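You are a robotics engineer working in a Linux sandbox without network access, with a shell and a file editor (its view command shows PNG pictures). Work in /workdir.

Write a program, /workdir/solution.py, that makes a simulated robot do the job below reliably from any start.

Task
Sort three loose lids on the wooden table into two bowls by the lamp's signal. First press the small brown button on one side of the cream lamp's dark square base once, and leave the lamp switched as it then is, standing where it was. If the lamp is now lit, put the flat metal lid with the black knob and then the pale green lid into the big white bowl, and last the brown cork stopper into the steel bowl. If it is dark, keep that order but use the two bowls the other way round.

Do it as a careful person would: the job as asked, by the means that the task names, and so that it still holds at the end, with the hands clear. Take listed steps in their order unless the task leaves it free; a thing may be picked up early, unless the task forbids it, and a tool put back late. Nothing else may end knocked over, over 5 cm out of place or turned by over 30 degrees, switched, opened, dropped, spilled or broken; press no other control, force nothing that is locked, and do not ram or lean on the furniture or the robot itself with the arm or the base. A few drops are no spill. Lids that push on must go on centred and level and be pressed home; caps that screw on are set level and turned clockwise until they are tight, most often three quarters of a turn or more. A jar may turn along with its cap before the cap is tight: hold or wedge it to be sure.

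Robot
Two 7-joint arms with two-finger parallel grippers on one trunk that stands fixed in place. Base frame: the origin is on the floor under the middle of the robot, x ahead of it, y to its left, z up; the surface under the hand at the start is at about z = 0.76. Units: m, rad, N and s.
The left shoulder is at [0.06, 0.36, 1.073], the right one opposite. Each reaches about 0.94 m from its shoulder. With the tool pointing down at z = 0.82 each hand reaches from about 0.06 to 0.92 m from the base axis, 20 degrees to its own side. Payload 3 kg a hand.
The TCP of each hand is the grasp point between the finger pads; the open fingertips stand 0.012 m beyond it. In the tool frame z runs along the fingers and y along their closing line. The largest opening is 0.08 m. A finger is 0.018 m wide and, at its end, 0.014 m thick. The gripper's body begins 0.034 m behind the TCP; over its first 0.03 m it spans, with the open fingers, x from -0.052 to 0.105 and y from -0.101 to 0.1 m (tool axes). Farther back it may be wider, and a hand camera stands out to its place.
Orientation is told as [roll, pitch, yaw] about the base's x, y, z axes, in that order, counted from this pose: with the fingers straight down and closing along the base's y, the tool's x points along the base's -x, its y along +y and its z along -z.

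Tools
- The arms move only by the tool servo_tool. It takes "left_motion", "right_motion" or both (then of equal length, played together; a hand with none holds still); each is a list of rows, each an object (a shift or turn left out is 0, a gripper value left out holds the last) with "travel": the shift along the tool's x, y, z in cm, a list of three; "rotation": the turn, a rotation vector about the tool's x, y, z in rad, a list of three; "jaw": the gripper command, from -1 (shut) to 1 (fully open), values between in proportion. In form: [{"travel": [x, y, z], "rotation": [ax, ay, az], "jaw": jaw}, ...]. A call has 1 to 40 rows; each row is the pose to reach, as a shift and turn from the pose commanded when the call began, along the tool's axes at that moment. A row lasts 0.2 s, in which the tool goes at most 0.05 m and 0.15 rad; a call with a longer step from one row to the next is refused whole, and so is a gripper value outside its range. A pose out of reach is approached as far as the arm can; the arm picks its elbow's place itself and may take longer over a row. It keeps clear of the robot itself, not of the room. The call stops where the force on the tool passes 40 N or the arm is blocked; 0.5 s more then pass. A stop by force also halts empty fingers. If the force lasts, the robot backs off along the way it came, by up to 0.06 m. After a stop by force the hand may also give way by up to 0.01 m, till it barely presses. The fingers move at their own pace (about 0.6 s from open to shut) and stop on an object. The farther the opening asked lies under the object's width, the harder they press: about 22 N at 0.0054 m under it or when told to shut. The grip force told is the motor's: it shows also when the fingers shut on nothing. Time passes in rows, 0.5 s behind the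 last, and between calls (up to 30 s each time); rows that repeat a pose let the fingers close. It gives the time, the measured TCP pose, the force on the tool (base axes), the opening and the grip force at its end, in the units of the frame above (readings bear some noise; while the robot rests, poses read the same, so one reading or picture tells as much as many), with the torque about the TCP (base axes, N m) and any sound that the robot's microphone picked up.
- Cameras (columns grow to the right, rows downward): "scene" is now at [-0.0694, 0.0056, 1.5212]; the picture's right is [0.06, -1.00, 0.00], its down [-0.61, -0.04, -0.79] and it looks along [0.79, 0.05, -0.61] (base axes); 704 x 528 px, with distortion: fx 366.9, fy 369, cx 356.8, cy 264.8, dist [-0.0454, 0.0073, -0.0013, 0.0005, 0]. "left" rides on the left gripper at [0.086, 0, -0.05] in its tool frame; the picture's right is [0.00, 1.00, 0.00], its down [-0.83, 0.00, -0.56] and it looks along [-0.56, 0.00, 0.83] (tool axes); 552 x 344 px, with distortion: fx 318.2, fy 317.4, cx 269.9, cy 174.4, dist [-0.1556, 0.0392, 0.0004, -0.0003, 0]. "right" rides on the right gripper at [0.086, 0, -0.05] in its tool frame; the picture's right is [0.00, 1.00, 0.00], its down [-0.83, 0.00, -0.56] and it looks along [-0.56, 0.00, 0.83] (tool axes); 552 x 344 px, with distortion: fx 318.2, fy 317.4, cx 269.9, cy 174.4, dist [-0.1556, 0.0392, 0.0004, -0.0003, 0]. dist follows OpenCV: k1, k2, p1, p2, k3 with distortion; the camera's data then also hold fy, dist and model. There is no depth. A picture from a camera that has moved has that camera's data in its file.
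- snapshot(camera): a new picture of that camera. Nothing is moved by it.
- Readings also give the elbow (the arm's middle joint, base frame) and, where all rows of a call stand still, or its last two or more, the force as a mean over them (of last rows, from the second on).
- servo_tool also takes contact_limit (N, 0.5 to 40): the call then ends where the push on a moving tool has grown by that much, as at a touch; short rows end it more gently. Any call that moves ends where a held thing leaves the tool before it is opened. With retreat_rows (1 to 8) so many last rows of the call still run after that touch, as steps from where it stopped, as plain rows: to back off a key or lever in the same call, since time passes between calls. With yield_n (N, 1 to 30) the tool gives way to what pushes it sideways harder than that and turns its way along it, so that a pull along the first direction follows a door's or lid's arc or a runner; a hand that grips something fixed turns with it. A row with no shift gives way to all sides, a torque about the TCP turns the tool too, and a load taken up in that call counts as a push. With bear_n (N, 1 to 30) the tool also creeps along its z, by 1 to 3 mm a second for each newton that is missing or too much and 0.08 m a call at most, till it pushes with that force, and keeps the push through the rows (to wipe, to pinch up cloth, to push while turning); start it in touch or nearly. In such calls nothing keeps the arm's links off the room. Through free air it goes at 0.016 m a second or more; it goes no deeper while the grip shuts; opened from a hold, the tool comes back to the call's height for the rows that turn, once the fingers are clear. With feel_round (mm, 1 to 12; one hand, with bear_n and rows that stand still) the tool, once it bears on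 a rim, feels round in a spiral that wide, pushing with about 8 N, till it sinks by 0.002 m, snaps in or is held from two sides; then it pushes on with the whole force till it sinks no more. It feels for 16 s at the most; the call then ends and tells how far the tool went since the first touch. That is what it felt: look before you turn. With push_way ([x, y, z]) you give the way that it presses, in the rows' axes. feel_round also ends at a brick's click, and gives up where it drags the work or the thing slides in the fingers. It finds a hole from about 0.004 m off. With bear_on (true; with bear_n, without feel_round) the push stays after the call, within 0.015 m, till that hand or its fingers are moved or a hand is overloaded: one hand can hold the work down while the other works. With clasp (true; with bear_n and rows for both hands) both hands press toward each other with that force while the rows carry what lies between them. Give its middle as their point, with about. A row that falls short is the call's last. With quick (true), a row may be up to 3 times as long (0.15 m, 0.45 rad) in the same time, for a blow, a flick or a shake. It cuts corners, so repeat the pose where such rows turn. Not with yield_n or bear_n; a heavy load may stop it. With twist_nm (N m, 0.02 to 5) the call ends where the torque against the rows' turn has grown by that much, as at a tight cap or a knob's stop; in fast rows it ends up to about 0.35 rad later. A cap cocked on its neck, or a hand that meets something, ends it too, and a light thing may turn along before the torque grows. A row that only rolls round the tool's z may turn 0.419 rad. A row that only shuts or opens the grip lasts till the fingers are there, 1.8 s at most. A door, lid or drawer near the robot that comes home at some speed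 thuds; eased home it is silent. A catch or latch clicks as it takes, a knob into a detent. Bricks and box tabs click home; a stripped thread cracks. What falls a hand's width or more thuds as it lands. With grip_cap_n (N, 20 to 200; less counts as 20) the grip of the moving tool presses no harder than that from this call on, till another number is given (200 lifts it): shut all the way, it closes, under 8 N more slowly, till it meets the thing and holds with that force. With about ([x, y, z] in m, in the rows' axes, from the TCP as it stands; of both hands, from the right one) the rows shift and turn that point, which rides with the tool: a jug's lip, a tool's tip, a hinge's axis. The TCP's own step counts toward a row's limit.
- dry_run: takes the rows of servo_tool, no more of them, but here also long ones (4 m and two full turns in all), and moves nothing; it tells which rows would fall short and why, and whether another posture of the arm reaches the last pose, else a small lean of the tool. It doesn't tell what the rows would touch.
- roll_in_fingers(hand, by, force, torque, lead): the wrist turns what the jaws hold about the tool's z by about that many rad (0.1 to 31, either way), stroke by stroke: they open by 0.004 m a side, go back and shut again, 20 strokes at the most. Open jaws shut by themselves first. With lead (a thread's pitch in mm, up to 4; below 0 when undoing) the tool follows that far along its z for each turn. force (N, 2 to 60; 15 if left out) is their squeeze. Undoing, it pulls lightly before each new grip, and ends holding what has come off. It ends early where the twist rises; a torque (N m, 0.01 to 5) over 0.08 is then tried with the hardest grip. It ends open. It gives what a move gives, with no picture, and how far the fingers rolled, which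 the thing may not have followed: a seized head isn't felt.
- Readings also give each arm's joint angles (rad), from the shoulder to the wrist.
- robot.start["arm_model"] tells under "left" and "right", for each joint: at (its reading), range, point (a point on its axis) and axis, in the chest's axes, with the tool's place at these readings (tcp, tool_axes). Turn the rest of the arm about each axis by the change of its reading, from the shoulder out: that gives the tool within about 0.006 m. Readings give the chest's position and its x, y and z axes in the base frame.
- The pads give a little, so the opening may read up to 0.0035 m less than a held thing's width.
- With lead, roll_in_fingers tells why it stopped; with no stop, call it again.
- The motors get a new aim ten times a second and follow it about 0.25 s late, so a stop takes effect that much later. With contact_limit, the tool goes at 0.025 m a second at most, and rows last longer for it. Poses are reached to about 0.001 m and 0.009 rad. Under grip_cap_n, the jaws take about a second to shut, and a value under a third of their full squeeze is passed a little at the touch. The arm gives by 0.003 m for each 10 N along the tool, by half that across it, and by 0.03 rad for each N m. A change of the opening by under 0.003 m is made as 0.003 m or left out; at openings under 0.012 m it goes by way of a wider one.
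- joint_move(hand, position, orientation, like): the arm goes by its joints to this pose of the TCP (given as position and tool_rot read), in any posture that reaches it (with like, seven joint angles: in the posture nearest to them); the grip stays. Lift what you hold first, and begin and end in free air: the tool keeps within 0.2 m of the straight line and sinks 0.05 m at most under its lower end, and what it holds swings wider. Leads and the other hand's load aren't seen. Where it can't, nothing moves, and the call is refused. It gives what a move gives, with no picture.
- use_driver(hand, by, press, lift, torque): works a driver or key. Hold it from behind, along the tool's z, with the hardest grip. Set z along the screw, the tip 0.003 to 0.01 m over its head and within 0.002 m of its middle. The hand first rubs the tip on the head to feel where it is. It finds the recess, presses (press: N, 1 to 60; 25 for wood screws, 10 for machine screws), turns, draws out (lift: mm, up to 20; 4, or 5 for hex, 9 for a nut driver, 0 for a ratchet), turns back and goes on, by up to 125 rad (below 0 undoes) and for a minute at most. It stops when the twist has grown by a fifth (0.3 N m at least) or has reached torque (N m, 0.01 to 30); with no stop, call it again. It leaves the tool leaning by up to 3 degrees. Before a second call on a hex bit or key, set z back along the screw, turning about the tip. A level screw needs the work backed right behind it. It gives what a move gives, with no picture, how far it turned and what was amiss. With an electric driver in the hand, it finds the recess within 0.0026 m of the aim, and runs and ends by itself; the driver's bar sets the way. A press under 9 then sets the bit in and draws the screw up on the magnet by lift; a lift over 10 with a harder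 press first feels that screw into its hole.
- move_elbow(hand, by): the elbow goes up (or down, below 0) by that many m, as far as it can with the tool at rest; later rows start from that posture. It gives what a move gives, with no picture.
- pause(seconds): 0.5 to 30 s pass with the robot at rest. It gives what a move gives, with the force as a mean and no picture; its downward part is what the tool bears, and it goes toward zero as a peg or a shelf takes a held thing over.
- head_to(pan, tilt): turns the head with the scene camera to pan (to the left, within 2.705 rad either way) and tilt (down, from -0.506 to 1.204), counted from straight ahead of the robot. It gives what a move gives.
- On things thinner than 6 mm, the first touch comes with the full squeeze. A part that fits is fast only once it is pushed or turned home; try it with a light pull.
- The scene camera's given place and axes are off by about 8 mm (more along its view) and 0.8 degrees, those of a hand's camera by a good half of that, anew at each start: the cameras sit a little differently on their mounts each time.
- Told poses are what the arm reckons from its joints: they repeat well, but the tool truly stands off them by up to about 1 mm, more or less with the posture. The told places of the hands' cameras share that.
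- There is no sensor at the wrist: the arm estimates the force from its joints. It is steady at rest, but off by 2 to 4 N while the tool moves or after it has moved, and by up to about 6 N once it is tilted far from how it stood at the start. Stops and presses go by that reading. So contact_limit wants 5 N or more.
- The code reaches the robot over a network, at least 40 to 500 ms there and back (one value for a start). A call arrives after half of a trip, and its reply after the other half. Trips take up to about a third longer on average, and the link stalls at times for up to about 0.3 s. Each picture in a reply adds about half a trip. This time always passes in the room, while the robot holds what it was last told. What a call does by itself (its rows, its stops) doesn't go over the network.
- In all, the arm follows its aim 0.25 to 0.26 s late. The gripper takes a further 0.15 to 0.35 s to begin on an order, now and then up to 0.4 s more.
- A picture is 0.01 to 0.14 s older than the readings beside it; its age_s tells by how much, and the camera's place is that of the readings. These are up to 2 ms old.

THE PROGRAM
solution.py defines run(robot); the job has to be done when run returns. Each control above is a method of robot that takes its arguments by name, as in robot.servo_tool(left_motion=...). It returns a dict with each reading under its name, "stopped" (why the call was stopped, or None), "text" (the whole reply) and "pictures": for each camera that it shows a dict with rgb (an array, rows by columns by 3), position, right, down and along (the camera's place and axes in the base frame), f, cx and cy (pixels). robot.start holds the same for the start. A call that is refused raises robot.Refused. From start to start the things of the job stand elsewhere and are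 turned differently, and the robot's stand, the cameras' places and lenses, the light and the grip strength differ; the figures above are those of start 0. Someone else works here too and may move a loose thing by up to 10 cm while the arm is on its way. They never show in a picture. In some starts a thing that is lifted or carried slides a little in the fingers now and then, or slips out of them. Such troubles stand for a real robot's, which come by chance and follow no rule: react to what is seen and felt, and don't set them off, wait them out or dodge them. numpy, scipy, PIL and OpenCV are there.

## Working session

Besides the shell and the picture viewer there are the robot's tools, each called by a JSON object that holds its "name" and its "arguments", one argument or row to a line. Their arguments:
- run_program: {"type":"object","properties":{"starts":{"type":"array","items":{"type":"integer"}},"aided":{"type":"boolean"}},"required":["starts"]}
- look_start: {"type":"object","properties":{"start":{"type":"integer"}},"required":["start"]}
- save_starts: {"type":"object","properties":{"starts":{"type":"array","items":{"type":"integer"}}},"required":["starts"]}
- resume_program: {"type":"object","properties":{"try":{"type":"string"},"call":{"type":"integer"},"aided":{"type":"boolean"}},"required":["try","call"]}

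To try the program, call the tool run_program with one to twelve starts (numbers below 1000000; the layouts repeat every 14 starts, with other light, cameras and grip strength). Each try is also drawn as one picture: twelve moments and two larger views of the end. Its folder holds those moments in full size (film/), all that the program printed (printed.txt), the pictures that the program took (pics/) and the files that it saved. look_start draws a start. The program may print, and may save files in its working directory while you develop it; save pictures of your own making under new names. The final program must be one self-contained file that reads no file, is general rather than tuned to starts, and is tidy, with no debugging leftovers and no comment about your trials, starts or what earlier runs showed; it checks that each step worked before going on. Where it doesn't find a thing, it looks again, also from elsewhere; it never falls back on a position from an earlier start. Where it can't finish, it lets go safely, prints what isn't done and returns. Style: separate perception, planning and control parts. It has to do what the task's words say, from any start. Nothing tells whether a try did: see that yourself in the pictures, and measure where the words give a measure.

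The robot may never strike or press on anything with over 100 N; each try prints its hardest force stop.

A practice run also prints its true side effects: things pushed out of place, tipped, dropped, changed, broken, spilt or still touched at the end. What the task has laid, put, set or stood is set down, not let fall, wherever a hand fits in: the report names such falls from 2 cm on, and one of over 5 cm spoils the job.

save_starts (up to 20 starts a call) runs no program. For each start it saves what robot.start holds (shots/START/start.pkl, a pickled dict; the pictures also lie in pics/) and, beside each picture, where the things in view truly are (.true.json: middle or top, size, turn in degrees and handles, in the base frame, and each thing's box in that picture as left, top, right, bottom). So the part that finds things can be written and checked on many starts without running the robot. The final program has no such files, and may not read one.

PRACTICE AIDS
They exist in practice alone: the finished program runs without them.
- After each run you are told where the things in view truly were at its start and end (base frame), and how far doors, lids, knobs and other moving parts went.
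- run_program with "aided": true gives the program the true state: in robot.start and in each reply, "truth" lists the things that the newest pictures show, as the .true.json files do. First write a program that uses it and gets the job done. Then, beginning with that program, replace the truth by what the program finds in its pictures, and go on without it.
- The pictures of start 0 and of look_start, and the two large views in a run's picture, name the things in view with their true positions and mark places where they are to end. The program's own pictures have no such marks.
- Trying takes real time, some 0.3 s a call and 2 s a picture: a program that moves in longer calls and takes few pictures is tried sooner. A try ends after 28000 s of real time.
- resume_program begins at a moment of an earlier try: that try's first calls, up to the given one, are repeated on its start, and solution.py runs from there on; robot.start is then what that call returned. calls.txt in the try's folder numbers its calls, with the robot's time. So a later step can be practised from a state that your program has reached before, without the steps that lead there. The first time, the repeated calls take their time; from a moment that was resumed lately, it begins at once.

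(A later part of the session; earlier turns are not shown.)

View /tmp/s93.png

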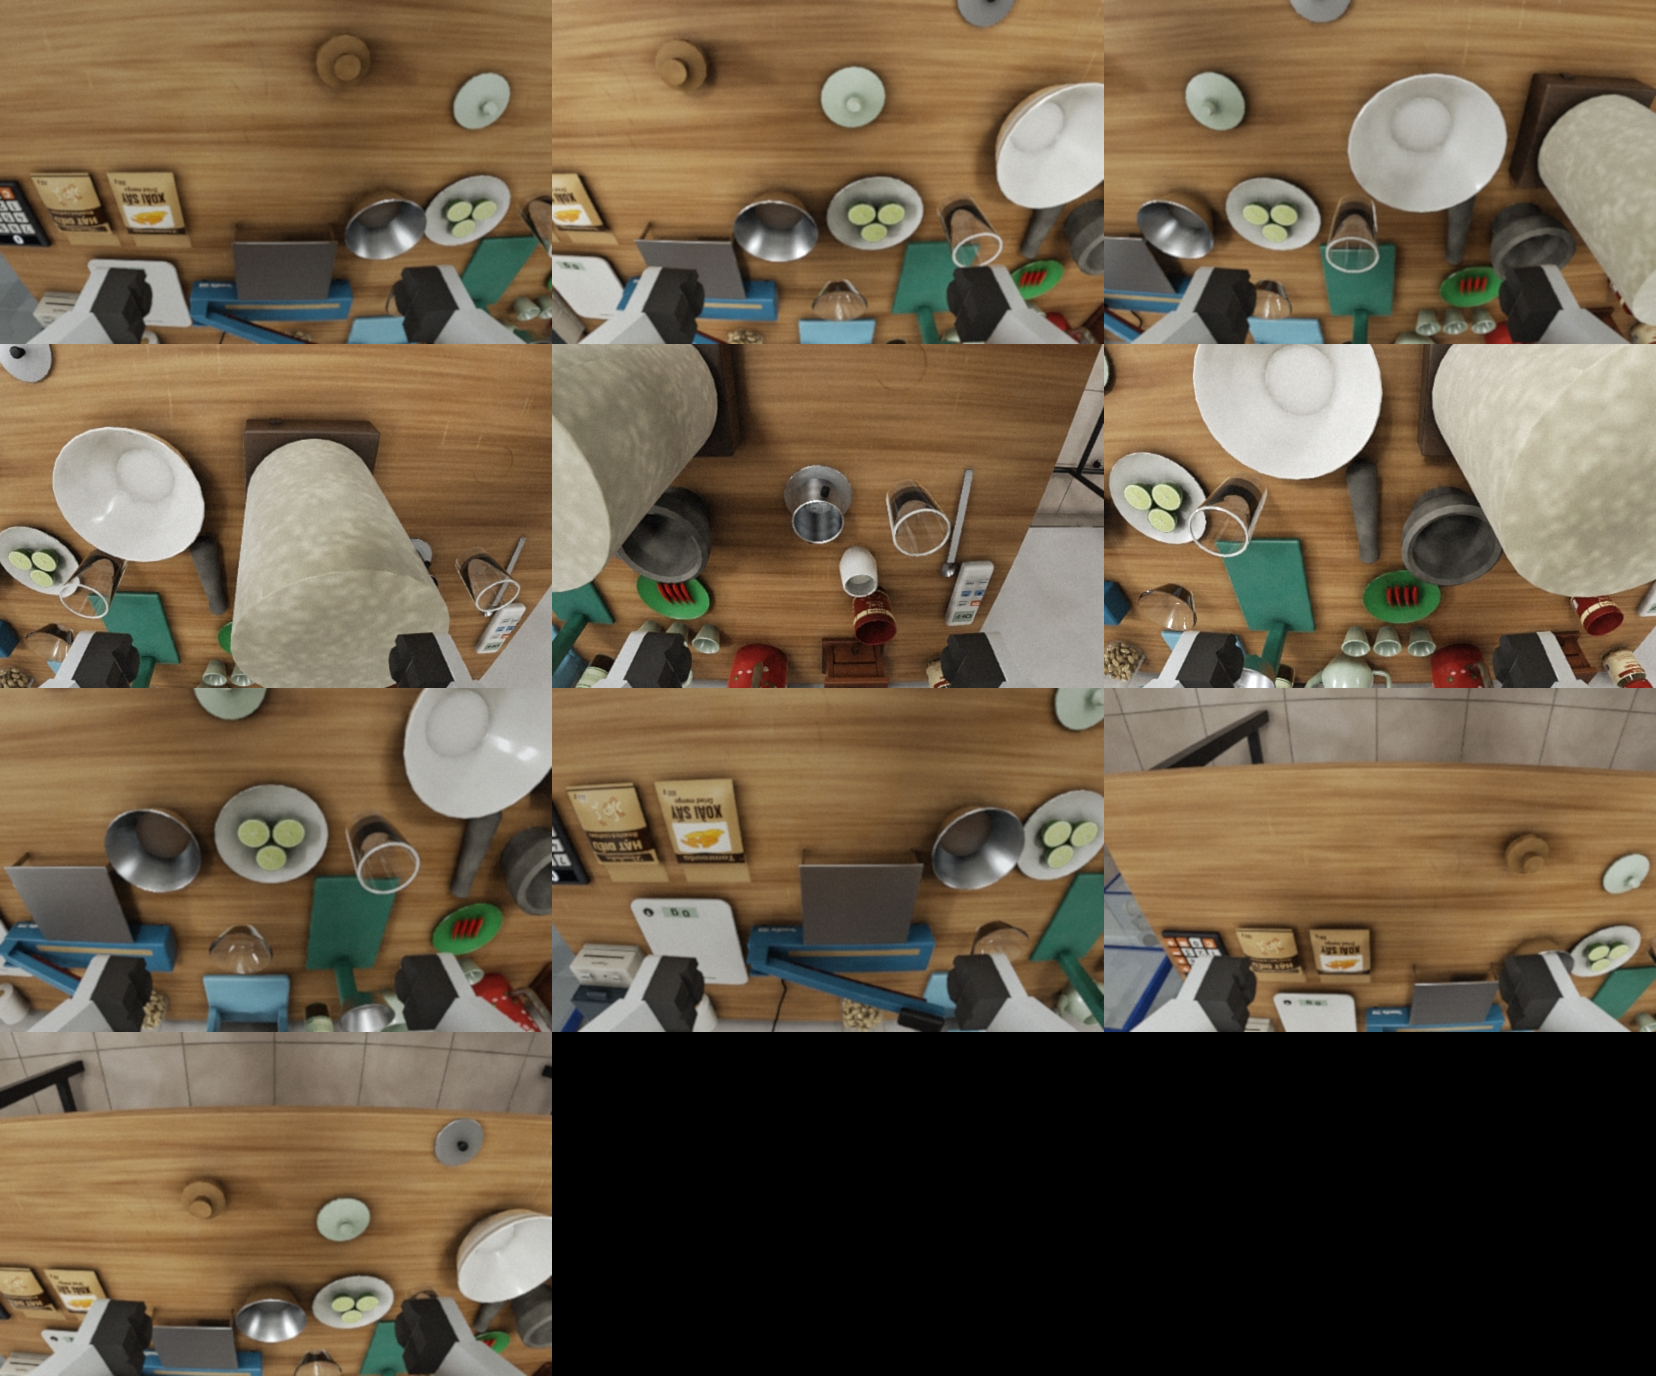

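```bash
cd /workdir && cat dev/util2.py; echo ------; cat dev/t25.py; echo -----; sed -n 1,175p dev/p1.py
```

```text
import pickle,sys,time,glob
exec(''.join(open('/workdir/dev/'+f).read() for f in ('p1.py','p2.py','p2b.py','p3.py')))
NAME={'phin lid':METAL_LID,'teapot lid':GREEN_LID,'flask cork':CORK,'noodle bowl':WHITE_BOWL,'steel weighing bowl':STEEL_BOWL}
np.set_printoptions(precision=4,suppress=True,linewidth=200)
def load(r):
    R=pickle.load(open(f'/workdir/runs/{r}/rec.pkl','rb')); C={}
    for h,d in R['cams'].items(): C[h]=HandCamera.__new__(HandCamera); vars(C[h]).update(d)
    for s in R['shots']: s['view']=(lambda s=s:View(s['pic']) if s['cam']=='scene' else C[s['cam']].view(s['pic'],s['read'][s['cam']+'_gripper_width']))
    return R['shots']
def show(x): return x and f'{x.shape.name} c {x.on_axis(x.shape.height/2)} bot {x.bottom[2]:.3f} tilt {np.degrees(np.arccos(np.clip(x.axis[2],-1,1))):.0f} head {np.degrees(heading_of(x.axis)):.0f} score {x.score:.2f}'
def draw(v,things,cols=((0,255,0),(0,0,255),(255,0,0),(255,255,0))):
    L,W,G=cv2.split(v.image); g=L+G/2; im=np.uint8(np.clip(np.exp(cv2.merge([g-G-W/2,g,g-G+W/2]))-8,0,255)*(0.5+0.5*v.clear[...,None]))
    for t,c in zip(things,itertools.cycle(cols)):
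        if t is None: continue
        for u in np.transpose(v.project(t.foot+outline(t,v.position)[0])): cv2.circle(im,tuple(np.int32(np.clip(u,-1e4,1e4)*8)),6,c,-1,cv2.LINE_AA,3)
    return im[::-1,::-1].copy()
import json
def truth(r):
    T={}
    for f in glob.glob(f"/workdir/shots/{int(r.split('start')[1])%14}/**/*.true.json",recursive=True):
        d=json.load(open(f))
        for o in d if isinstance(d,list) else d['things']: T[o['name']]=np.array(o['centre'])
    return T
def runs(*p): return sorted(x.split('/')[-2] for q in p for x in glob.glob(f'/workdir/runs/{q}_*/rec.pkl'))
------
"""Replay recorded runs through the whole program: same replies, new code."""
import sys,pickle,warnings,multiprocessing as mp,re,glob
warnings.simplefilter('error')
exec(open('/workdir/solution.py').read())
cv2.setNumThreads(1)
def one(r):
    R=pickle.load(open(r+'/rec.pkl','rb')); C={}
    for h,d in R['cams'].items(): C[h]=HandCamera.__new__(HandCamera); vars(C[h]).update(d)
    s=Senses.__new__(Senses); s.scene=Scene(); V=lambda x:C[x['cam']].view(x['pic'],x['read'][x['cam']+'_gripper_width'])
    sv=[V(x) for x in R['shots'] if x['tag'].startswith('survey')][:4]
    for sh in BOWLS+LIDS: s.scene.things[sh]=find_standing(sv,sh)
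    for x in R['shots']:
        if 'looks_at' in x['tag']:
            v=V(x)
            for sh in BOWLS+LIDS: s.update(v,sh,0.02)
    s.scene.things[CORK]=Thing(CORK,s.scene.things[STEEL_BOWL].foot); ok=s.update(v,CORK); c=s.scene.things[CORK]
    return f"{r[-2:]}:{ok},{c.score:.2f},{np.degrees(np.arccos(min(1,c.axis[2]))):.0f}"
warnings.simplefilter('ignore',ResourceWarning); warnings.simplefilter('ignore',DeprecationWarning)
print(*mp.Pool(2).map(one,sorted(glob.glob(f'/workdir/runs/{sys.argv[1]}_*'))))
-----
"""Press the lamp's button, read the lamp, and sort three lids into two bowls.

The file has four parts: models (what the things and the hand look like),
perception (finding them in pictures), planning (choosing hand poses) and
control (moving the robot and checking each step). Units are m, rad and N.
"""
import contextlib
import itertools
from dataclasses import dataclass, field, replace
from functools import cached_property

import cv2
import numpy as np
from scipy.optimize import minimize
from scipy.spatial.transform import Rotation

# ======================================================================
# Models
# ======================================================================

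TABLE = 0.76
WORK_AREA = ((0.42, 1.02), (-0.80, 0.60))      # x and y ranges that the arms cover
UP = np.array([0.0, 0.0, 1.0])
NO_SHIFT = np.zeros((1, 3))
FINGERS_DOWN = np.diag([-1.0, 1.0, -1.0])
SIDE = {"right": -1, "left": 1}
FULL_OPENING = 0.08
UPRIGHT = 0.95      # cosine of the tilt up to which a lid counts as level


@dataclass(frozen=True)
class Shape:
    """A round thing, told by its circular edges and its colour."""

    name: str
    height: float
    rings: tuple            # (radius, height) of each edge: the widest, then the knob or floor
    tint: tuple             # ranges of lightness, warmth and greenness, relative to the table
    least_match: float = 0.7
    joined: tuple = ()      # the upper and the lower ring of each straight wall, by number
    gleaming: bool = False  # its highlights tell its lightness
    dark_knob: bool = False
    knob_width: float = 0.0
    knob_grip: float = 0.0  # height to which the fingertips go beside the knob
    foot_width: float = 0.0
    rests: tuple = ()       # tilts at which a toppled lid lies or leans
    floor: float = 0.0      # height of the inner bottom of a bowl

    @property
    def radius(self):
        return self.rings[0][0]

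    @property
    def walls(self):
        return [(self.rings[upper], self.rings[lower]) for upper, lower in self.joined]

    @property
    def profile(self):
        return self.rings + ((self.foot_width / 2, 0.0), (self.knob_width / 2, self.height))


METAL_LID = Shape("metal lid", 0.018, ((0.0348, 0.0018), (0.0065, 0.0145)),
                  ((-0.9, 1.2), (-0.4, 0.7), (-0.05, 0.045)),
                  dark_knob=True, knob_width=0.013, knob_grip=0.0095, foot_width=0.0696,
                  rests=(1.12, 2.60))
GREEN_LID = Shape("green lid", 0.035, ((0.039, 0.007), (0.009, 0.027)),
                  ((0.05, 1.2), (-0.4, 0.5), (0.035, 0.16)),
                  knob_width=0.017, knob_grip=0.0195, foot_width=0.062, rests=(1.27, 2.44))
CORK = Shape("cork stopper", 0.050,
             ((0.0295, 0.028), (0.014, 0.048), (0.0295, 0.019), (0.012, 0.032),
              (0.0195, 0.0205), (0.0175, 0.0)),
             ((-1.0, 0.5), (0.75, 1.6), (-0.05, 0.06)),
             least_match=0.52, joined=((0, 2), (1, 3), (4, 5)),
             knob_width=0.026, knob_grip=0.036, foot_width=0.036, rests=(1.01, 2.25))
WHITE_BOWL = Shape("white bowl", 0.071, ((0.090, 0.0675), (0.0395, 0.0055)),
                   ((0.15, 1.3), (-0.4, 0.5), (-0.06, 0.06)), floor=0.004)
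STEEL_BOWL = Shape("steel bowl", 0.051, ((0.061, 0.049), (0.037, 0.001)),
                   ((-0.12, 1.3), (-0.4, 0.36), (-0.05, 0.09)), gleaming=True, floor=0.004)
SHADE = Shape("lamp", 0.255, ((0.0715, 0.255), (0.0715, 0.0605)),
              ((0.2, 1.5), (-0.3, 0.6), (-0.06, 0.10)), least_match=0.55, joined=((0, 1),))
LIDS = (METAL_LID, GREEN_LID, CORK)
BOWLS = (WHITE_BOWL, STEEL_BOWL)

BASE_HALF, BASE_HEIGHT, BASE_ROUNDING = 0.075, 0.044, 0.0024
BUTTON_HALF, BUTTON_PROUD = 0.007, 0.005


def level(heading):
    """The level unit vector with this heading."""
    return np.array([np.cos(heading), np.sin(heading), 0.0])


def heading_of(vector):
    return np.arctan2(vector[1], vector[0])


def wrapped(angle, around=0.0):
    return (angle - around + np.pi) % (2 * np.pi) - np.pi + around


def flat_distance(a, b):
    return np.linalg.norm((np.asarray(a) - b)[..., :2], axis=-1)


def on_table(point):
    return np.append(point[:2], TABLE)


def lattice(*ranges):
    return np.stack(np.meshgrid(*ranges, indexing="ij"), -1).reshape(-1, len(ranges))


def span(reach, step):
    count = int(round(reach / step))
    return np.arange(-count, count + 1) * step


def spokes(axis, count):
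    """Unit vectors spread evenly around an axis."""
    first = np.cross(axis, UP) if abs(axis[2]) < 0.999 else np.cross(axis, level(0))
    first /= np.linalg.norm(first)
    angles = np.linspace(0, 2 * np.pi, count, endpoint=False)[:, None]
    return np.cos(angles) * first + np.sin(angles) * np.cross(axis, first)


def tilted(tilt, count):
    """Unit vectors at this angle from the vertical, spread evenly around it."""
    return np.cos(tilt) * UP + np.sin(tilt) * spokes(UP, count)


@dataclass
class Thing:
    """A shape at its place: the middle of its foot and the way its top points."""

    shape: Shape
    foot: np.ndarray
    axis: np.ndarray = field(default_factory=UP.copy)
    score: float = 0.0

    def on_axis(self, height):
        return self.foot + height * self.axis

    def ring(self, radius, height, count=24):
        return self.on_axis(height) + radius * spokes(self.axis, count)

    @property
    def middle(self):
        return self.on_axis(self.shape.rings[0][1])

    @property
    def hull(self):
        return np.vstack([self.ring(*ring) for ring in self.shape.profile])

    @property
    def bottom(self):
        """The point under the middle at the height on which the thing rests."""
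        lowest = min(height * self.axis[2] - radius * np.hypot(*self.axis[:2])
                     for radius, height in self.shape.profile)
        return np.append(self.middle[:2], self.foot[2] + lowest)

    def holds(self, other):
        return (flat_distance(other.middle, self.foot) < self.shape.radius - 0.02
                and other.middle[2] < self.foot[2] + self.shape.height + 0.01)


def laid(shape, bottom, axis):
    """The shape with its top along the axis, resting on the point bottom."""
    return Thing(shape, bottom - Thing(shape, np.zeros(3), axis).bottom, axis)


@dataclass
class Base:
    """The lamp's square base: the middle of its foot and the heading of one side."""

    foot: np.ndarray
```

{"name": "run_program", "arguments": {
  "starts": [98,99,100,101,102,103,104,105,106,107,108,109]
}}

```text
start 98: the program ran to its end; ended at 223 s after 95 calls; force stops 0; side effects: none; picture: runs/026_start98/film.png
truly, at the start (base frame, m): night lamp button middle [0.692, 0.29, 0.782], slid to -0.0 (shut 0.0, open 0.002); phin lid middle [0.688, -0.057, 0.769], turned 82.0 degrees; noodle bowl middle [0.738, 0.13, 0.796], turned -95.0 degrees; teapot lid middle [0.772, -0.156, 0.777], turned -96.0 degrees; flask cork middle [0.67, -0.419, 0.785], turned -96.0 degrees; steel weighing bowl middle [0.92, -0.25, 0.786], turned 3.0 degrees; rechargeable night lamp middle [0.77, 0.33, 0.887], turned -90.0 degrees
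truly, at the end (base frame, m): night lamp button middle [0.695, 0.29, 0.782], slid to -0.0 (shut 0.0, open 0.002); phin lid middle [0.739, 0.131, 0.773], turned 168.0 degrees; noodle bowl middle [0.738, 0.13, 0.796], turned -95.0 degrees; teapot lid middle [0.74, 0.132, 0.799], turned -64.0 degrees; flask cork middle [0.92, -0.25, 0.789], turned -23.0 degrees; steel weighing bowl middle [0.92, -0.25, 0.786], turned 3.0 degrees
truly, parts that move: night lamp button slides from 0 (shut) to 2 (open) mm: -0 at the start, -0 to -0 on the way, -0 at the end; citrus press lever turns from 0 (shut) to 80 (open) degrees: 0 at the start, 0 to 0 on the way, 0 at the end; sealer arm turns from 0 (shut) to 20 (open) degrees: -0 at the start, -0 to -0 on the way, -0 at the end
The lamp is now lit.
The metal lid is in the white bowl.
The green lid is in the white bowl.
The cork stopper is in the steel bowl.
The job is done.

start 99: the program ran to its end; ended at 220 s after 94 calls; force stops 0; side effects: none; picture: runs/026_start99/film.png
truly, at the start (base frame, m): night lamp button middle [0.692, 0.39, 0.782], slid to -0.0 (shut 0.0, open 0.002); phin lid middle [0.617, -0.014, 0.769], turned 64.0 degrees; noodle bowl middle [0.77, 0.22, 0.796], turned 0.0 degrees; teapot lid middle [0.735, -0.051, 0.777], turned 62.0 degrees; flask cork middle [0.667, -0.382, 0.785], turned 111.0 degrees; steel weighing bowl middle [0.92, -0.15, 0.786], turned 3.0 degrees; rechargeable night lamp middle [0.77, 0.43, 0.887], turned -90.0 degrees
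truly, at the end (base frame, m): night lamp button middle [0.693, 0.39, 0.782], slid to -0.0 (shut 0.0, open 0.002); phin lid middle [0.77, 0.22, 0.773], turned -177.0 degrees; noodle bowl middle [0.77, 0.22, 0.796], turned 0.0 degrees; teapot lid middle [0.771, 0.22, 0.799], turned 120.0 degrees; flask cork middle [0.926, -0.15, 0.789], turned -173.0 degrees; steel weighing bowl middle [0.92, -0.15, 0.786], turned 3.0 degrees
truly, parts that move: night lamp button slides from 0 (shut) to 2 (open) mm: -0 at the start, -0 to -0 on the way, -0 at the end; citrus press lever turns from 0 (shut) to 80 (open) degrees: 0 at the start, 0 to 0 on the way, 0 at the end; sealer arm turns from 0 (shut) to 20 (open) degrees: -0 at the start, -0 to -0 on the way, -0 at the end; calculator clear key slides from 0 (shut) to 2 (open) mm: -0 at the start, -0 to -0 on the way, -0 at the end; calculator one key slides from 0 (shut) to 2 (open) mm: -0 at the start, -0 to -0 on the way, -0 at the end; calculator zero key slides from 0 (shut) to 2 (open) mm: -0 at the start, -0 to -0 on the way, -0 at the end; calculator four key slides from 0 (shut) to 2 (open) mm: -0 at the start, -0 to -0 on the way, -0 at the end; sealer time dial turns from 0 (shut) to 180 (open) degrees: 0 at the start, 0 to 0 on the way, 0 at the end
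The lamp is now lit.
The metal lid is in the white bowl.
The green lid is in the white bowl.
The cork stopper is in the steel bowl.
The job is done.

start 100: the program ran to its end; ended at 228 s after 95 calls; force stops 0; side effects: none; picture: runs/026_start100/film.png
truly, at the start (base frame, m): night lamp button middle [0.642, 0.29, 0.782], slid to -0.0 (shut 0.0, open 0.002); phin lid middle [0.6, -0.104, 0.769], turned -172.0 degrees; noodle bowl middle [0.692, 0.1, 0.796], turned 90.0 degrees; teapot lid middle [0.72, -0.13, 0.777], turned 0.0 degrees; flask cork middle [0.591, -0.435, 0.785], turned 145.0 degrees; steel weighing bowl middle [0.87, -0.25, 0.786], turned 3.0 degrees; rechargeable night lamp middle [0.72, 0.33, 0.887], turned -90.0 degrees; stone pestle middle [0.89, 0.192, 0.778], turned 4.0 degrees; stone mortar middle [0.9, 0.3, 0.8], turned 0.0 degrees; juice glass middle [0.86, 0.03, 0.81], turned 11.0 degrees
truly, at the end (base frame, m): phin lid middle [0.693, 0.1, 0.773], turned -150.0 degrees; noodle bowl middle [0.692, 0.1, 0.796], turned 90.0 degrees; teapot lid middle [0.693, 0.1, 0.799], turned -103.0 degrees; flask cork middle [0.872, -0.249, 0.789], turned -175.0 degrees; steel weighing bowl middle [0.87, -0.25, 0.786], turned 3.0 degrees
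truly, parts that move: night lamp button slides from 0 (shut) to 2 (open) mm: -0 at the start, -0 to -0 on the way, -0 at the end; citrus press lever turns from 0 (shut) to 80 (open) degrees: 0 at the start, 0 to 0 on the way, 0 at the end; sealer arm turns from 0 (shut) to 20 (open) degrees: -0 at the start, -0 to -0 on the way, -0 at the end; ice shaver crank turns from 0 (shut) to 360 (open) degrees: -0 at the start, -0 to -0 on the way, -0 at the end
The lamp is now lit.
The metal lid is in the white bowl.
The green lid is in the white bowl.
The cork stopper is in the steel bowl.
The job is done.

start 101: the program ran to its end; ended at 288 s after 120 calls; force stops 0; side effects: none; picture: runs/026_start101/film.png
truly, at the start (base frame, m): night lamp button middle [0.642, 0.24, 0.782], slid to -0.0 (shut 0.0, open 0.002); phin lid middle [0.613, -0.098, 0.769], turned 37.0 degrees; noodle bowl middle [0.697, 0.065, 0.796], turned 85.0 degrees; teapot lid middle [0.72, -0.18, 0.777], turned 0.0 degrees; flask cork middle [0.717, -0.513, 0.785], turned -57.0 degrees; steel weighing bowl middle [0.87, -0.3, 0.786], turned 3.0 degrees; rechargeable night lamp middle [0.72, 0.28, 0.887], turned -90.0 degrees
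truly, at the end (base frame, m): phin lid middle [0.698, 0.064, 0.773], turned 56.0 degrees; noodle bowl middle [0.697, 0.065, 0.796], turned 85.0 degrees; teapot lid middle [0.7, 0.064, 0.799], turned 55.0 degrees; flask cork middle [0.87, -0.3, 0.789], turned -66.0 degrees; steel weighing bowl middle [0.87, -0.3, 0.786], turned 3.0 degrees
truly, parts that move: night lamp button slides from 0 (shut) to 2 (open) mm: -0 at the start, -0 to -0 on the way, -0 at the end; citrus press lever turns from 0 (shut) to 80 (open) degrees: 0 at the start, 0 to 0 on the way, 0 at the end; sealer arm turns from 0 (shut) to 20 (open) degrees: -0 at the start, -0 to -0 on the way, -0 at the end; packing scale tare button slides from 0 (shut) to 2 (open) mm: -0 at the start, -0 to -0 on the way, -0 at the end; calculator clear key slides from 0 (shut) to 2 (open) mm: -0 at the start, -0 to -0 on the way, -0 at the end; calculator one key slides from 0 (shut) to 2 (open) mm: -0 at the start, -0 to -0 on the way, -0 at the end; sealer time dial turns from 0 (shut) to 180 (open) degrees: 0 at the start, 0 to 0 on the way, 0 at the end; calculator four key slides from 0 (shut) to 2 (open) mm: -0 at the start, -0 to -0 on the way, -0 at the end
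The lamp is now lit.
Moving the metal lid: it is no longer where it was.
The metal lid is in the white bowl.
The green lid is in the white bowl.
Moving the cork stopper: the right arm was stopped: stopped in row 4 (right hand): the held thing left the tool; the commanded pose is now the measured one.
The cork stopper is in the steel bowl.
The job is done.

start 102: the program ran to its end; ended at 284 s after 119 calls; force stops 0; side effects: none; picture: runs/026_start102/film.png
truly, at the start (base frame, m): night lamp button middle [0.642, 0.24, 0.782], slid to -0.0 (shut 0.0, open 0.002); phin lid middle [0.574, -0.143, 0.769], turned -171.0 degrees; noodle bowl middle [0.617, 0.026, 0.796], turned 110.0 degrees; teapot lid middle [0.679, -0.213, 0.777], turned -5.0 degrees; flask cork middle [0.751, -0.485, 0.785], turned -56.0 degrees; steel weighing bowl middle [0.87, -0.3, 0.786], turned 3.0 degrees; rechargeable night lamp middle [0.72, 0.28, 0.887], turned -90.0 degrees
truly, at the end (base frame, m): night lamp button middle [0.646, 0.24, 0.782], slid to -0.0 (shut 0.0, open 0.002); phin lid middle [0.617, 0.027, 0.773], turned -164.0 degrees; noodle bowl middle [0.617, 0.026, 0.796], turned 110.0 degrees; teapot lid middle [0.618, 0.025, 0.799], turned -8.0 degrees; flask cork middle [0.87, -0.299, 0.789], turned -66.0 degrees; steel weighing bowl middle [0.87, -0.3, 0.786], turned 3.0 degrees
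truly, parts that move: night lamp button slides from 0 (shut) to 2 (open) mm: -0 at the start, -0 to -0 on the way, -0 at the end; sealer arm turns from 0 (shut) to 20 (open) degrees: -0 at the start, -0 to -0 on the way, -0 at the end; citrus press lever turns from 0 (shut) to 80 (open) degrees: 0 at the start, 0 to 0 on the way, 0 at the end; packing scale tare button slides from 0 (shut) to 2 (open) mm: -0 at the start, -0 to -0 on the way, -0 at the end; calculator clear key slides from 0 (shut) to 2 (open) mm: -0 at the start, -0 to -0 on the way, -0 at the end; sealer time dial turns from 0 (shut) to 180 (open) degrees: 0 at the start, 0 to 0 on the way, 0 at the end
The lamp is now lit.
Moving the metal lid: it is no longer where it was.
The metal lid is in the white bowl.
The green lid is in the white bowl.
The cork stopper is in the steel bowl.
The job is done.

start 103: the program ran to its end; ended at 222 s after 102 calls; force stops 0; side effects: none; picture: runs/026_start103/film.png
truly, at the start (base frame, m): night lamp button middle [0.642, 0.19, 0.782], slid to -0.0 (shut 0.0, open 0.002); phin lid middle [0.568, -0.096, 0.769], turned -81.0 degrees; noodle bowl middle [0.72, 0.02, 0.796], turned 0.0 degrees; teapot lid middle [0.699, -0.234, 0.777], turned -82.0 degrees; flask cork middle [0.815, -0.471, 0.785], turned -105.0 degrees; steel weighing bowl middle [0.87, -0.35, 0.786], turned 3.0 degrees; rechargeable night lamp middle [0.72, 0.23, 0.887], turned -90.0 degrees; stone pestle middle [0.89, 0.092, 0.778], turned 4.0 degrees; stone mortar middle [0.9, 0.2, 0.8], turned 0.0 degrees; juice glass middle [0.86, -0.07, 0.81], turned 11.0 degrees
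truly, at the end (base frame, m): phin lid middle [0.721, 0.021, 0.773], turned -36.0 degrees; noodle bowl middle [0.72, 0.02, 0.796], turned 0.0 degrees; teapot lid middle [0.72, 0.02, 0.799], turned -39.0 degrees; flask cork middle [0.871, -0.349, 0.789], turned -109.0 degrees; steel weighing bowl middle [0.87, -0.35, 0.786], turned 3.0 degrees
truly, parts that move: night lamp button slides from 0 (shut) to 2 (open) mm: -0 at the start, -0 to -0 on the way, -0 at the end; citrus press lever turns from 0 (shut) to 80 (open) degrees: 0 at the start, 0 to 0 on the way, 0 at the end; sealer arm turns from 0 (shut) to 20 (open) degrees: -0 at the start, -0 to -0 on the way, -0 at the end; packing scale tare button slides from 0 (shut) to 2 (open) mm: -0 at the start, -0 to -0 on the way, -0 at the end; sealer time dial turns from 0 (shut) to 180 (open) degrees: 0 at the start, 0 to 0 on the way, 0 at the end
The lamp is now lit.
Moving the metal lid: it is no longer where it was.
The metal lid is in the white bowl.
The green lid is in the white bowl.
The cork stopper is in the steel bowl.
The job is done.

start 104: the program ran to its end; ended at 229 s after 102 calls; force stops 0; side effects: none; picture: runs/026_start104/film.png
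truly, at the start (base frame, m): night lamp button middle [0.642, 0.19, 0.782], slid to -0.0 (shut 0.0, open 0.002); phin lid middle [0.687, -0.122, 0.769], turned 85.0 degrees; noodle bowl middle [0.72, 0.02, 0.796], turned 0.0 degrees; teapot lid middle [0.73, -0.338, 0.777], turned 88.0 degrees; flask cork middle [0.711, -0.584, 0.785], turned -70.0 degrees; steel weighing bowl middle [0.81, -0.453, 0.786], turned 179.0 degrees
truly, at the end (base frame, m): phin lid middle [0.72, 0.019, 0.773], turned 112.0 degrees; noodle bowl middle [0.72, 0.02, 0.796], turned 0.0 degrees; teapot lid middle [0.72, 0.018, 0.799], turned 152.0 degrees; flask cork middle [0.809, -0.453, 0.789], turned -70.0 degrees; steel weighing bowl middle [0.81, -0.453, 0.786], turned 179.0 degrees
truly, parts that move: night lamp button slides from 0 (shut) to 2 (open) mm: -0 at the start, -0 to -0 on the way, -0 at the end; citrus press lever turns from 0 (shut) to 80 (open) degrees: 0 at the start, 0 to 0 on the way, 0 at the end; sealer arm turns from 0 (shut) to 20 (open) degrees: -0 at the start, -0 to -0 on the way, -0 at the end; calculator clear key slides from 0 (shut) to 2 (open) mm: -0 at the start, -0 to -0 on the way, -0 at the end; packing scale tare button slides from 0 (shut) to 2 (open) mm: -0 at the start, -0 to -0 on the way, -0 at the end; calculator one key slides from 0 (shut) to 2 (open) mm: -0 at the start, -0 to -0 on the way, -0 at the end; calculator four key slides from 0 (shut) to 2 (open) mm: -0 at the start, -0 to -0 on the way, -0 at the end; calculator zero key slides from 0 (shut) to 2 (open) mm: -0 at the start, -0 to -0 on the way, -0 at the end
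The lamp is now lit.
Moving the metal lid: it is no longer where it was.
The metal lid is in the white bowl.
The green lid is in the white bowl.
The cork stopper is in the steel bowl.
The job is done.

start 105: the program ran to its end; ended at 221 s after 94 calls; force stops 0; side effects: none; picture: runs/026_start105/film.png
truly, at the start (base frame, m): night lamp button middle [0.642, 0.24, 0.782], slid to -0.0 (shut 0.0, open 0.002); phin lid middle [0.65, -0.078, 0.769], turned -113.0 degrees; noodle bowl middle [0.72, 0.07, 0.796], turned 0.0 degrees; teapot lid middle [0.708, -0.196, 0.777], turned -113.0 degrees; flask cork middle [0.743, -0.33, 0.785], turned -5.0 degrees; steel weighing bowl middle [0.87, -0.3, 0.786], turned 3.0 degrees; rechargeable night lamp middle [0.72, 0.28, 0.887], turned -90.0 degrees; stone pestle middle [0.89, 0.142, 0.778], turned 4.0 degrees; stone mortar middle [0.9, 0.25, 0.8], turned 0.0 degrees; juice glass middle [0.86, -0.02, 0.81], turned 11.0 degrees
truly, at the end (base frame, m): phin lid middle [0.722, 0.072, 0.773], turned -112.0 degrees; noodle bowl middle [0.72, 0.07, 0.796], turned 0.0 degrees; teapot lid middle [0.722, 0.07, 0.799], turned -60.0 degrees; flask cork middle [0.874, -0.297, 0.789], turned -28.0 degrees; steel weighing bowl middle [0.87, -0.3, 0.786], turned 3.0 degrees
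truly, parts that move: night lamp button slides from 0 (shut) to 2 (open) mm: -0 at the start, -0 to -0 on the way, -0 at the end; citrus press lever turns from 0 (shut) to 80 (open) degrees: 0 at the start, 0 to 0 on the way, 0 at the end; sealer arm turns from 0 (shut) to 20 (open) degrees: -0 at the start, -0 to -0 on the way, -0 at the end; sealer time dial turns from 0 (shut) to 180 (open) degrees: 0 at the start, 0 to 0 on the way, 0 at the end
The lamp is now lit.
The metal lid is in the white bowl.
The green lid is in the white bowl.
The cork stopper is in the steel bowl.
The job is done.

start 106: the program ran to its end; ended at 225 s after 94 calls; force stops 0; side effects: none; picture: runs/026_start106/film.png
truly, at the start (base frame, m): night lamp button middle [0.642, 0.24, 0.782], slid to -0.0 (shut 0.0, open 0.002); phin lid middle [0.582, -0.103, 0.769], turned 67.0 degrees; noodle bowl middle [0.72, 0.07, 0.796], turned 0.0 degrees; teapot lid middle [0.719, -0.149, 0.777], turned -20.0 degrees; flask cork middle [0.745, -0.477, 0.785], turned -135.0 degrees; steel weighing bowl middle [0.87, -0.3, 0.786], turned 3.0 degrees; rechargeable night lamp middle [0.72, 0.28, 0.887], turned -90.0 degrees
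truly, at the end (base frame, m): night lamp button middle [0.645, 0.24, 0.782], slid to -0.0 (shut 0.0, open 0.002); phin lid middle [0.72, 0.07, 0.773], turned 156.0 degrees; noodle bowl middle [0.72, 0.07, 0.796], turned 0.0 degrees; teapot lid middle [0.72, 0.069, 0.799], turned 19.0 degrees; flask cork middle [0.87, -0.299, 0.789], turned -145.0 degrees; steel weighing bowl middle [0.87, -0.3, 0.786], turned 3.0 degrees
truly, parts that move: night lamp button slides from 0 (shut) to 2 (open) mm: -0 at the start, -0 to -0 on the way, -0 at the end; citrus press lever turns from 0 (shut) to 80 (open) degrees: 0 at the start, 0 to 0 on the way, 0 at the end; sealer arm turns from 0 (shut) to 20 (open) degrees: -0 at the start, -0 to -0 on the way, -0 at the end; packing scale tare button slides from 0 (shut) to 2 (open) mm: -0 at the start, -0 to -0 on the way, -0 at the end; sealer time dial turns from 0 (shut) to 180 (open) degrees: 0 at the start, 0 to 0 on the way, 0 at the end; calculator clear key slides from 0 (shut) to 2 (open) mm: -0 at the start, -0 to -0 on the way, -0 at the end
The lamp is now lit.
The metal lid is in the white bowl.
The green lid is in the white bowl.
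The cork stopper is in the steel bowl.
The job is done.

start 107: the program ran to its end; ended at 214 s after 94 calls; force stops 0; side effects: none; picture: runs/026_start107/film.png
truly, at the start (base frame, m): night lamp button middle [0.642, 0.19, 0.782], slid to -0.0 (shut 0.0, open 0.002); phin lid middle [0.556, -0.098, 0.769], turned -94.0 degrees; noodle bowl middle [0.72, 0.02, 0.796], turned 0.0 degrees; teapot lid middle [0.68, -0.243, 0.777], turned 3.0 degrees; flask cork middle [0.63, -0.44, 0.785], turned 92.0 degrees; steel weighing bowl middle [0.87, -0.35, 0.786], turned 3.0 degrees; rechargeable night lamp middle [0.72, 0.23, 0.887], turned -90.0 degrees; stone pestle middle [0.89, 0.092, 0.778], turned 4.0 degrees; stone mortar middle [0.9, 0.2, 0.8], turned 0.0 degrees; juice glass middle [0.86, -0.07, 0.81], turned 11.0 degrees
truly, at the end (base frame, m): phin lid middle [0.721, 0.02, 0.773], turned -57.0 degrees; noodle bowl middle [0.72, 0.02, 0.796], turned 0.0 degrees; teapot lid middle [0.72, 0.02, 0.799], turned 46.0 degrees; flask cork middle [0.872, -0.35, 0.789], turned 88.0 degrees; steel weighing bowl middle [0.87, -0.35, 0.786], turned 3.0 degrees
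truly, parts that move: night lamp button slides from 0 (shut) to 2 (open) mm: -0 at the start, -0 to -0 on the way, -0 at the end; citrus press lever turns from 0 (shut) to 80 (open) degrees: 0 at the start, 0 to 0 on the way, 0 at the end; sealer arm turns from 0 (shut) to 20 (open) degrees: -0 at the start, -0 to -0 on the way, -0 at the end; sealer time dial turns from 0 (shut) to 180 (open) degrees: 0 at the start, 0 to 0 on the way, 0 at the end
The lamp is now lit.
The metal lid is in the white bowl.
The green lid is in the white bowl.
The cork stopper is in the steel bowl.
The job is done.

start 108: the program ran to its end; ended at 229 s after 95 calls; force stops 0; side effects: none; picture: runs/026_start108/film.png
truly, at the start (base frame, m): night lamp button middle [0.642, 0.29, 0.782], slid to -0.0 (shut 0.0, open 0.002); phin lid middle [0.581, -0.022, 0.769], turned -4.0 degrees; noodle bowl middle [0.72, 0.12, 0.796], turned 0.0 degrees; teapot lid middle [0.679, -0.143, 0.777], turned -154.0 degrees; flask cork middle [0.618, -0.248, 0.785], turned 96.0 degrees; steel weighing bowl middle [0.87, -0.25, 0.786], turned 3.0 degrees; rechargeable night lamp middle [0.72, 0.33, 0.887], turned -90.0 degrees
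truly, at the end (base frame, m): phin lid middle [0.721, 0.121, 0.773], turned -12.0 degrees; noodle bowl middle [0.72, 0.12, 0.796], turned 0.0 degrees; teapot lid middle [0.72, 0.123, 0.799], turned -134.0 degrees; flask cork middle [0.871, -0.25, 0.789], turned 105.0 degrees; steel weighing bowl middle [0.87, -0.25, 0.786], turned 3.0 degrees
truly, parts that move: night lamp button slides from 0 (shut) to 2 (open) mm: -0 at the start, -0 to -0 on the way, -0 at the end; citrus press lever turns from 0 (shut) to 80 (open) degrees: 0 at the start, 0 to 0 on the way, 0 at the end; sealer arm turns from 0 (shut) to 20 (open) degrees: -0 at the start, -0 to -0 on the way, -0 at the end; ice shaver crank turns from 0 (shut) to 360 (open) degrees: -0 at the start, -0 to -0 on the way, -0 at the end
The lamp is now lit.
The metal lid is in the white bowl.
The green lid is in the white bowl.
The cork stopper is in the steel bowl.
The job is done.

start 109: the program ran to its end; ended at 220 s after 94 calls; force stops 0; side effects: none; picture: runs/026_start109/film.png
truly, at the start (base frame, m): night lamp button middle [0.642, 0.24, 0.782], slid to -0.0 (shut 0.0, open 0.002); phin lid middle [0.591, -0.146, 0.769], turned 148.0 degrees; noodle bowl middle [0.627, 0.033, 0.796], turned 87.0 degrees; teapot lid middle [0.702, -0.197, 0.777], turned -110.0 degrees; flask cork middle [0.75, -0.502, 0.785], turned -58.0 degrees; steel weighing bowl middle [0.87, -0.3, 0.786], turned 3.0 degrees; rechargeable night lamp middle [0.72, 0.28, 0.887], turned -90.0 degrees
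truly, at the end (base frame, m): phin lid middle [0.626, 0.033, 0.773], turned 76.0 degrees; noodle bowl middle [0.627, 0.033, 0.796], turned 87.0 degrees; teapot lid middle [0.627, 0.032, 0.799], turned -90.0 degrees; flask cork middle [0.871, -0.3, 0.789], turned -54.0 degrees; steel weighing bowl middle [0.87, -0.3, 0.786], turned 3.0 degrees
truly, parts that move: night lamp button slides from 0 (shut) to 2 (open) mm: -0 at the start, -0 to -0 on the way, -0 at the end; citrus press lever turns from 0 (shut) to 80 (open) degrees: 0 at the start, 0 to 0 on the way, 0 at the end; sealer arm turns from 0 (shut) to 20 (open) degrees: -0 at the start, -0 to -0 on the way, -0 at the end; packing scale tare button slides from 0 (shut) to 2 (open) mm: -0 at the start, -0 to -0 on the way, -0 at the end; calculator clear key slides from 0 (shut) to 2 (open) mm: -0 at the start, -0 to -0 on the way, -0 at the end; calculator one key slides from 0 (shut) to 2 (open) mm: -0 at the start, -0 to -0 on the way, -0 at the end; ice shaver crank turns from 0 (shut) to 360 (open) degrees: -0 at the start, -0 to -0 on the way, -0 at the end
The lamp is now lit.
The metal lid is in the white bowl.
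The green lid is in the white bowl.
The cork stopper is in the steel bowl.
The job is done.
```

```bash
cd /workdir && ls runs/026_start101/film && python -c "
from PIL import Image, ImageDraw
import glob
runs=[f'025_start{k}' for k in range(86,98)]+[f'026_start{k}' for k in range(98,110)]
ims=[]
for r in runs:
    im=Image.open(f'runs/{r}/film.png').convert('RGB').crop((986,400,1254,600)).resize((402,300),Image.LANCZOS)
    ImageDraw.Draw(im).text((4,4),r,fill=(255,0,0)); ims.append(im)
W=Image.new('RGB',(402*4,300*6))
for i,im in enumerate(ims): W.paste(im,(402*(i%4),300*(i//4)))
W.save('/tmp/ends.png')
fs=sorted(glob.glob('runs/026_start101/pics/*_right.png'))[-9:]
W=Image.new('RGB',(552*3,344*3))
for i,f in enumerate(fs):
    im=Image.open(f).convert('RGB'); ImageDraw.Draw(im).text((4,4),f[-13:],fill=(255,0,0)); W.paste(im,(552*(i%3),344*(i//3)))
W.save('/tmp/s101.png')
"; cmp solution.py runs/026_start101/solution.py && cmp solution.py runs/025_start86/solution.py && echo same; grep -nE "open\(|pickle|truth|start [0-9]|imwrite|debug" solution.py
```

```text
00_0s.png
01_18s.png
02_45s.png
03_70s.png
04_94s.png
05_117s.png
06_131s.png
07_159s.png
08_191s.png
09_227s.png
10_258s.png
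11_288s.png
same
730:    def seen_open(self, points):
737:        return spots[self.seen_open(spots), 0].min(initial=WORK_AREA[0][1])
742:        return np.count_nonzero(low & ~self.seen_open(points))
1027:            if scene.seen_open(spot + patch).all()]
```

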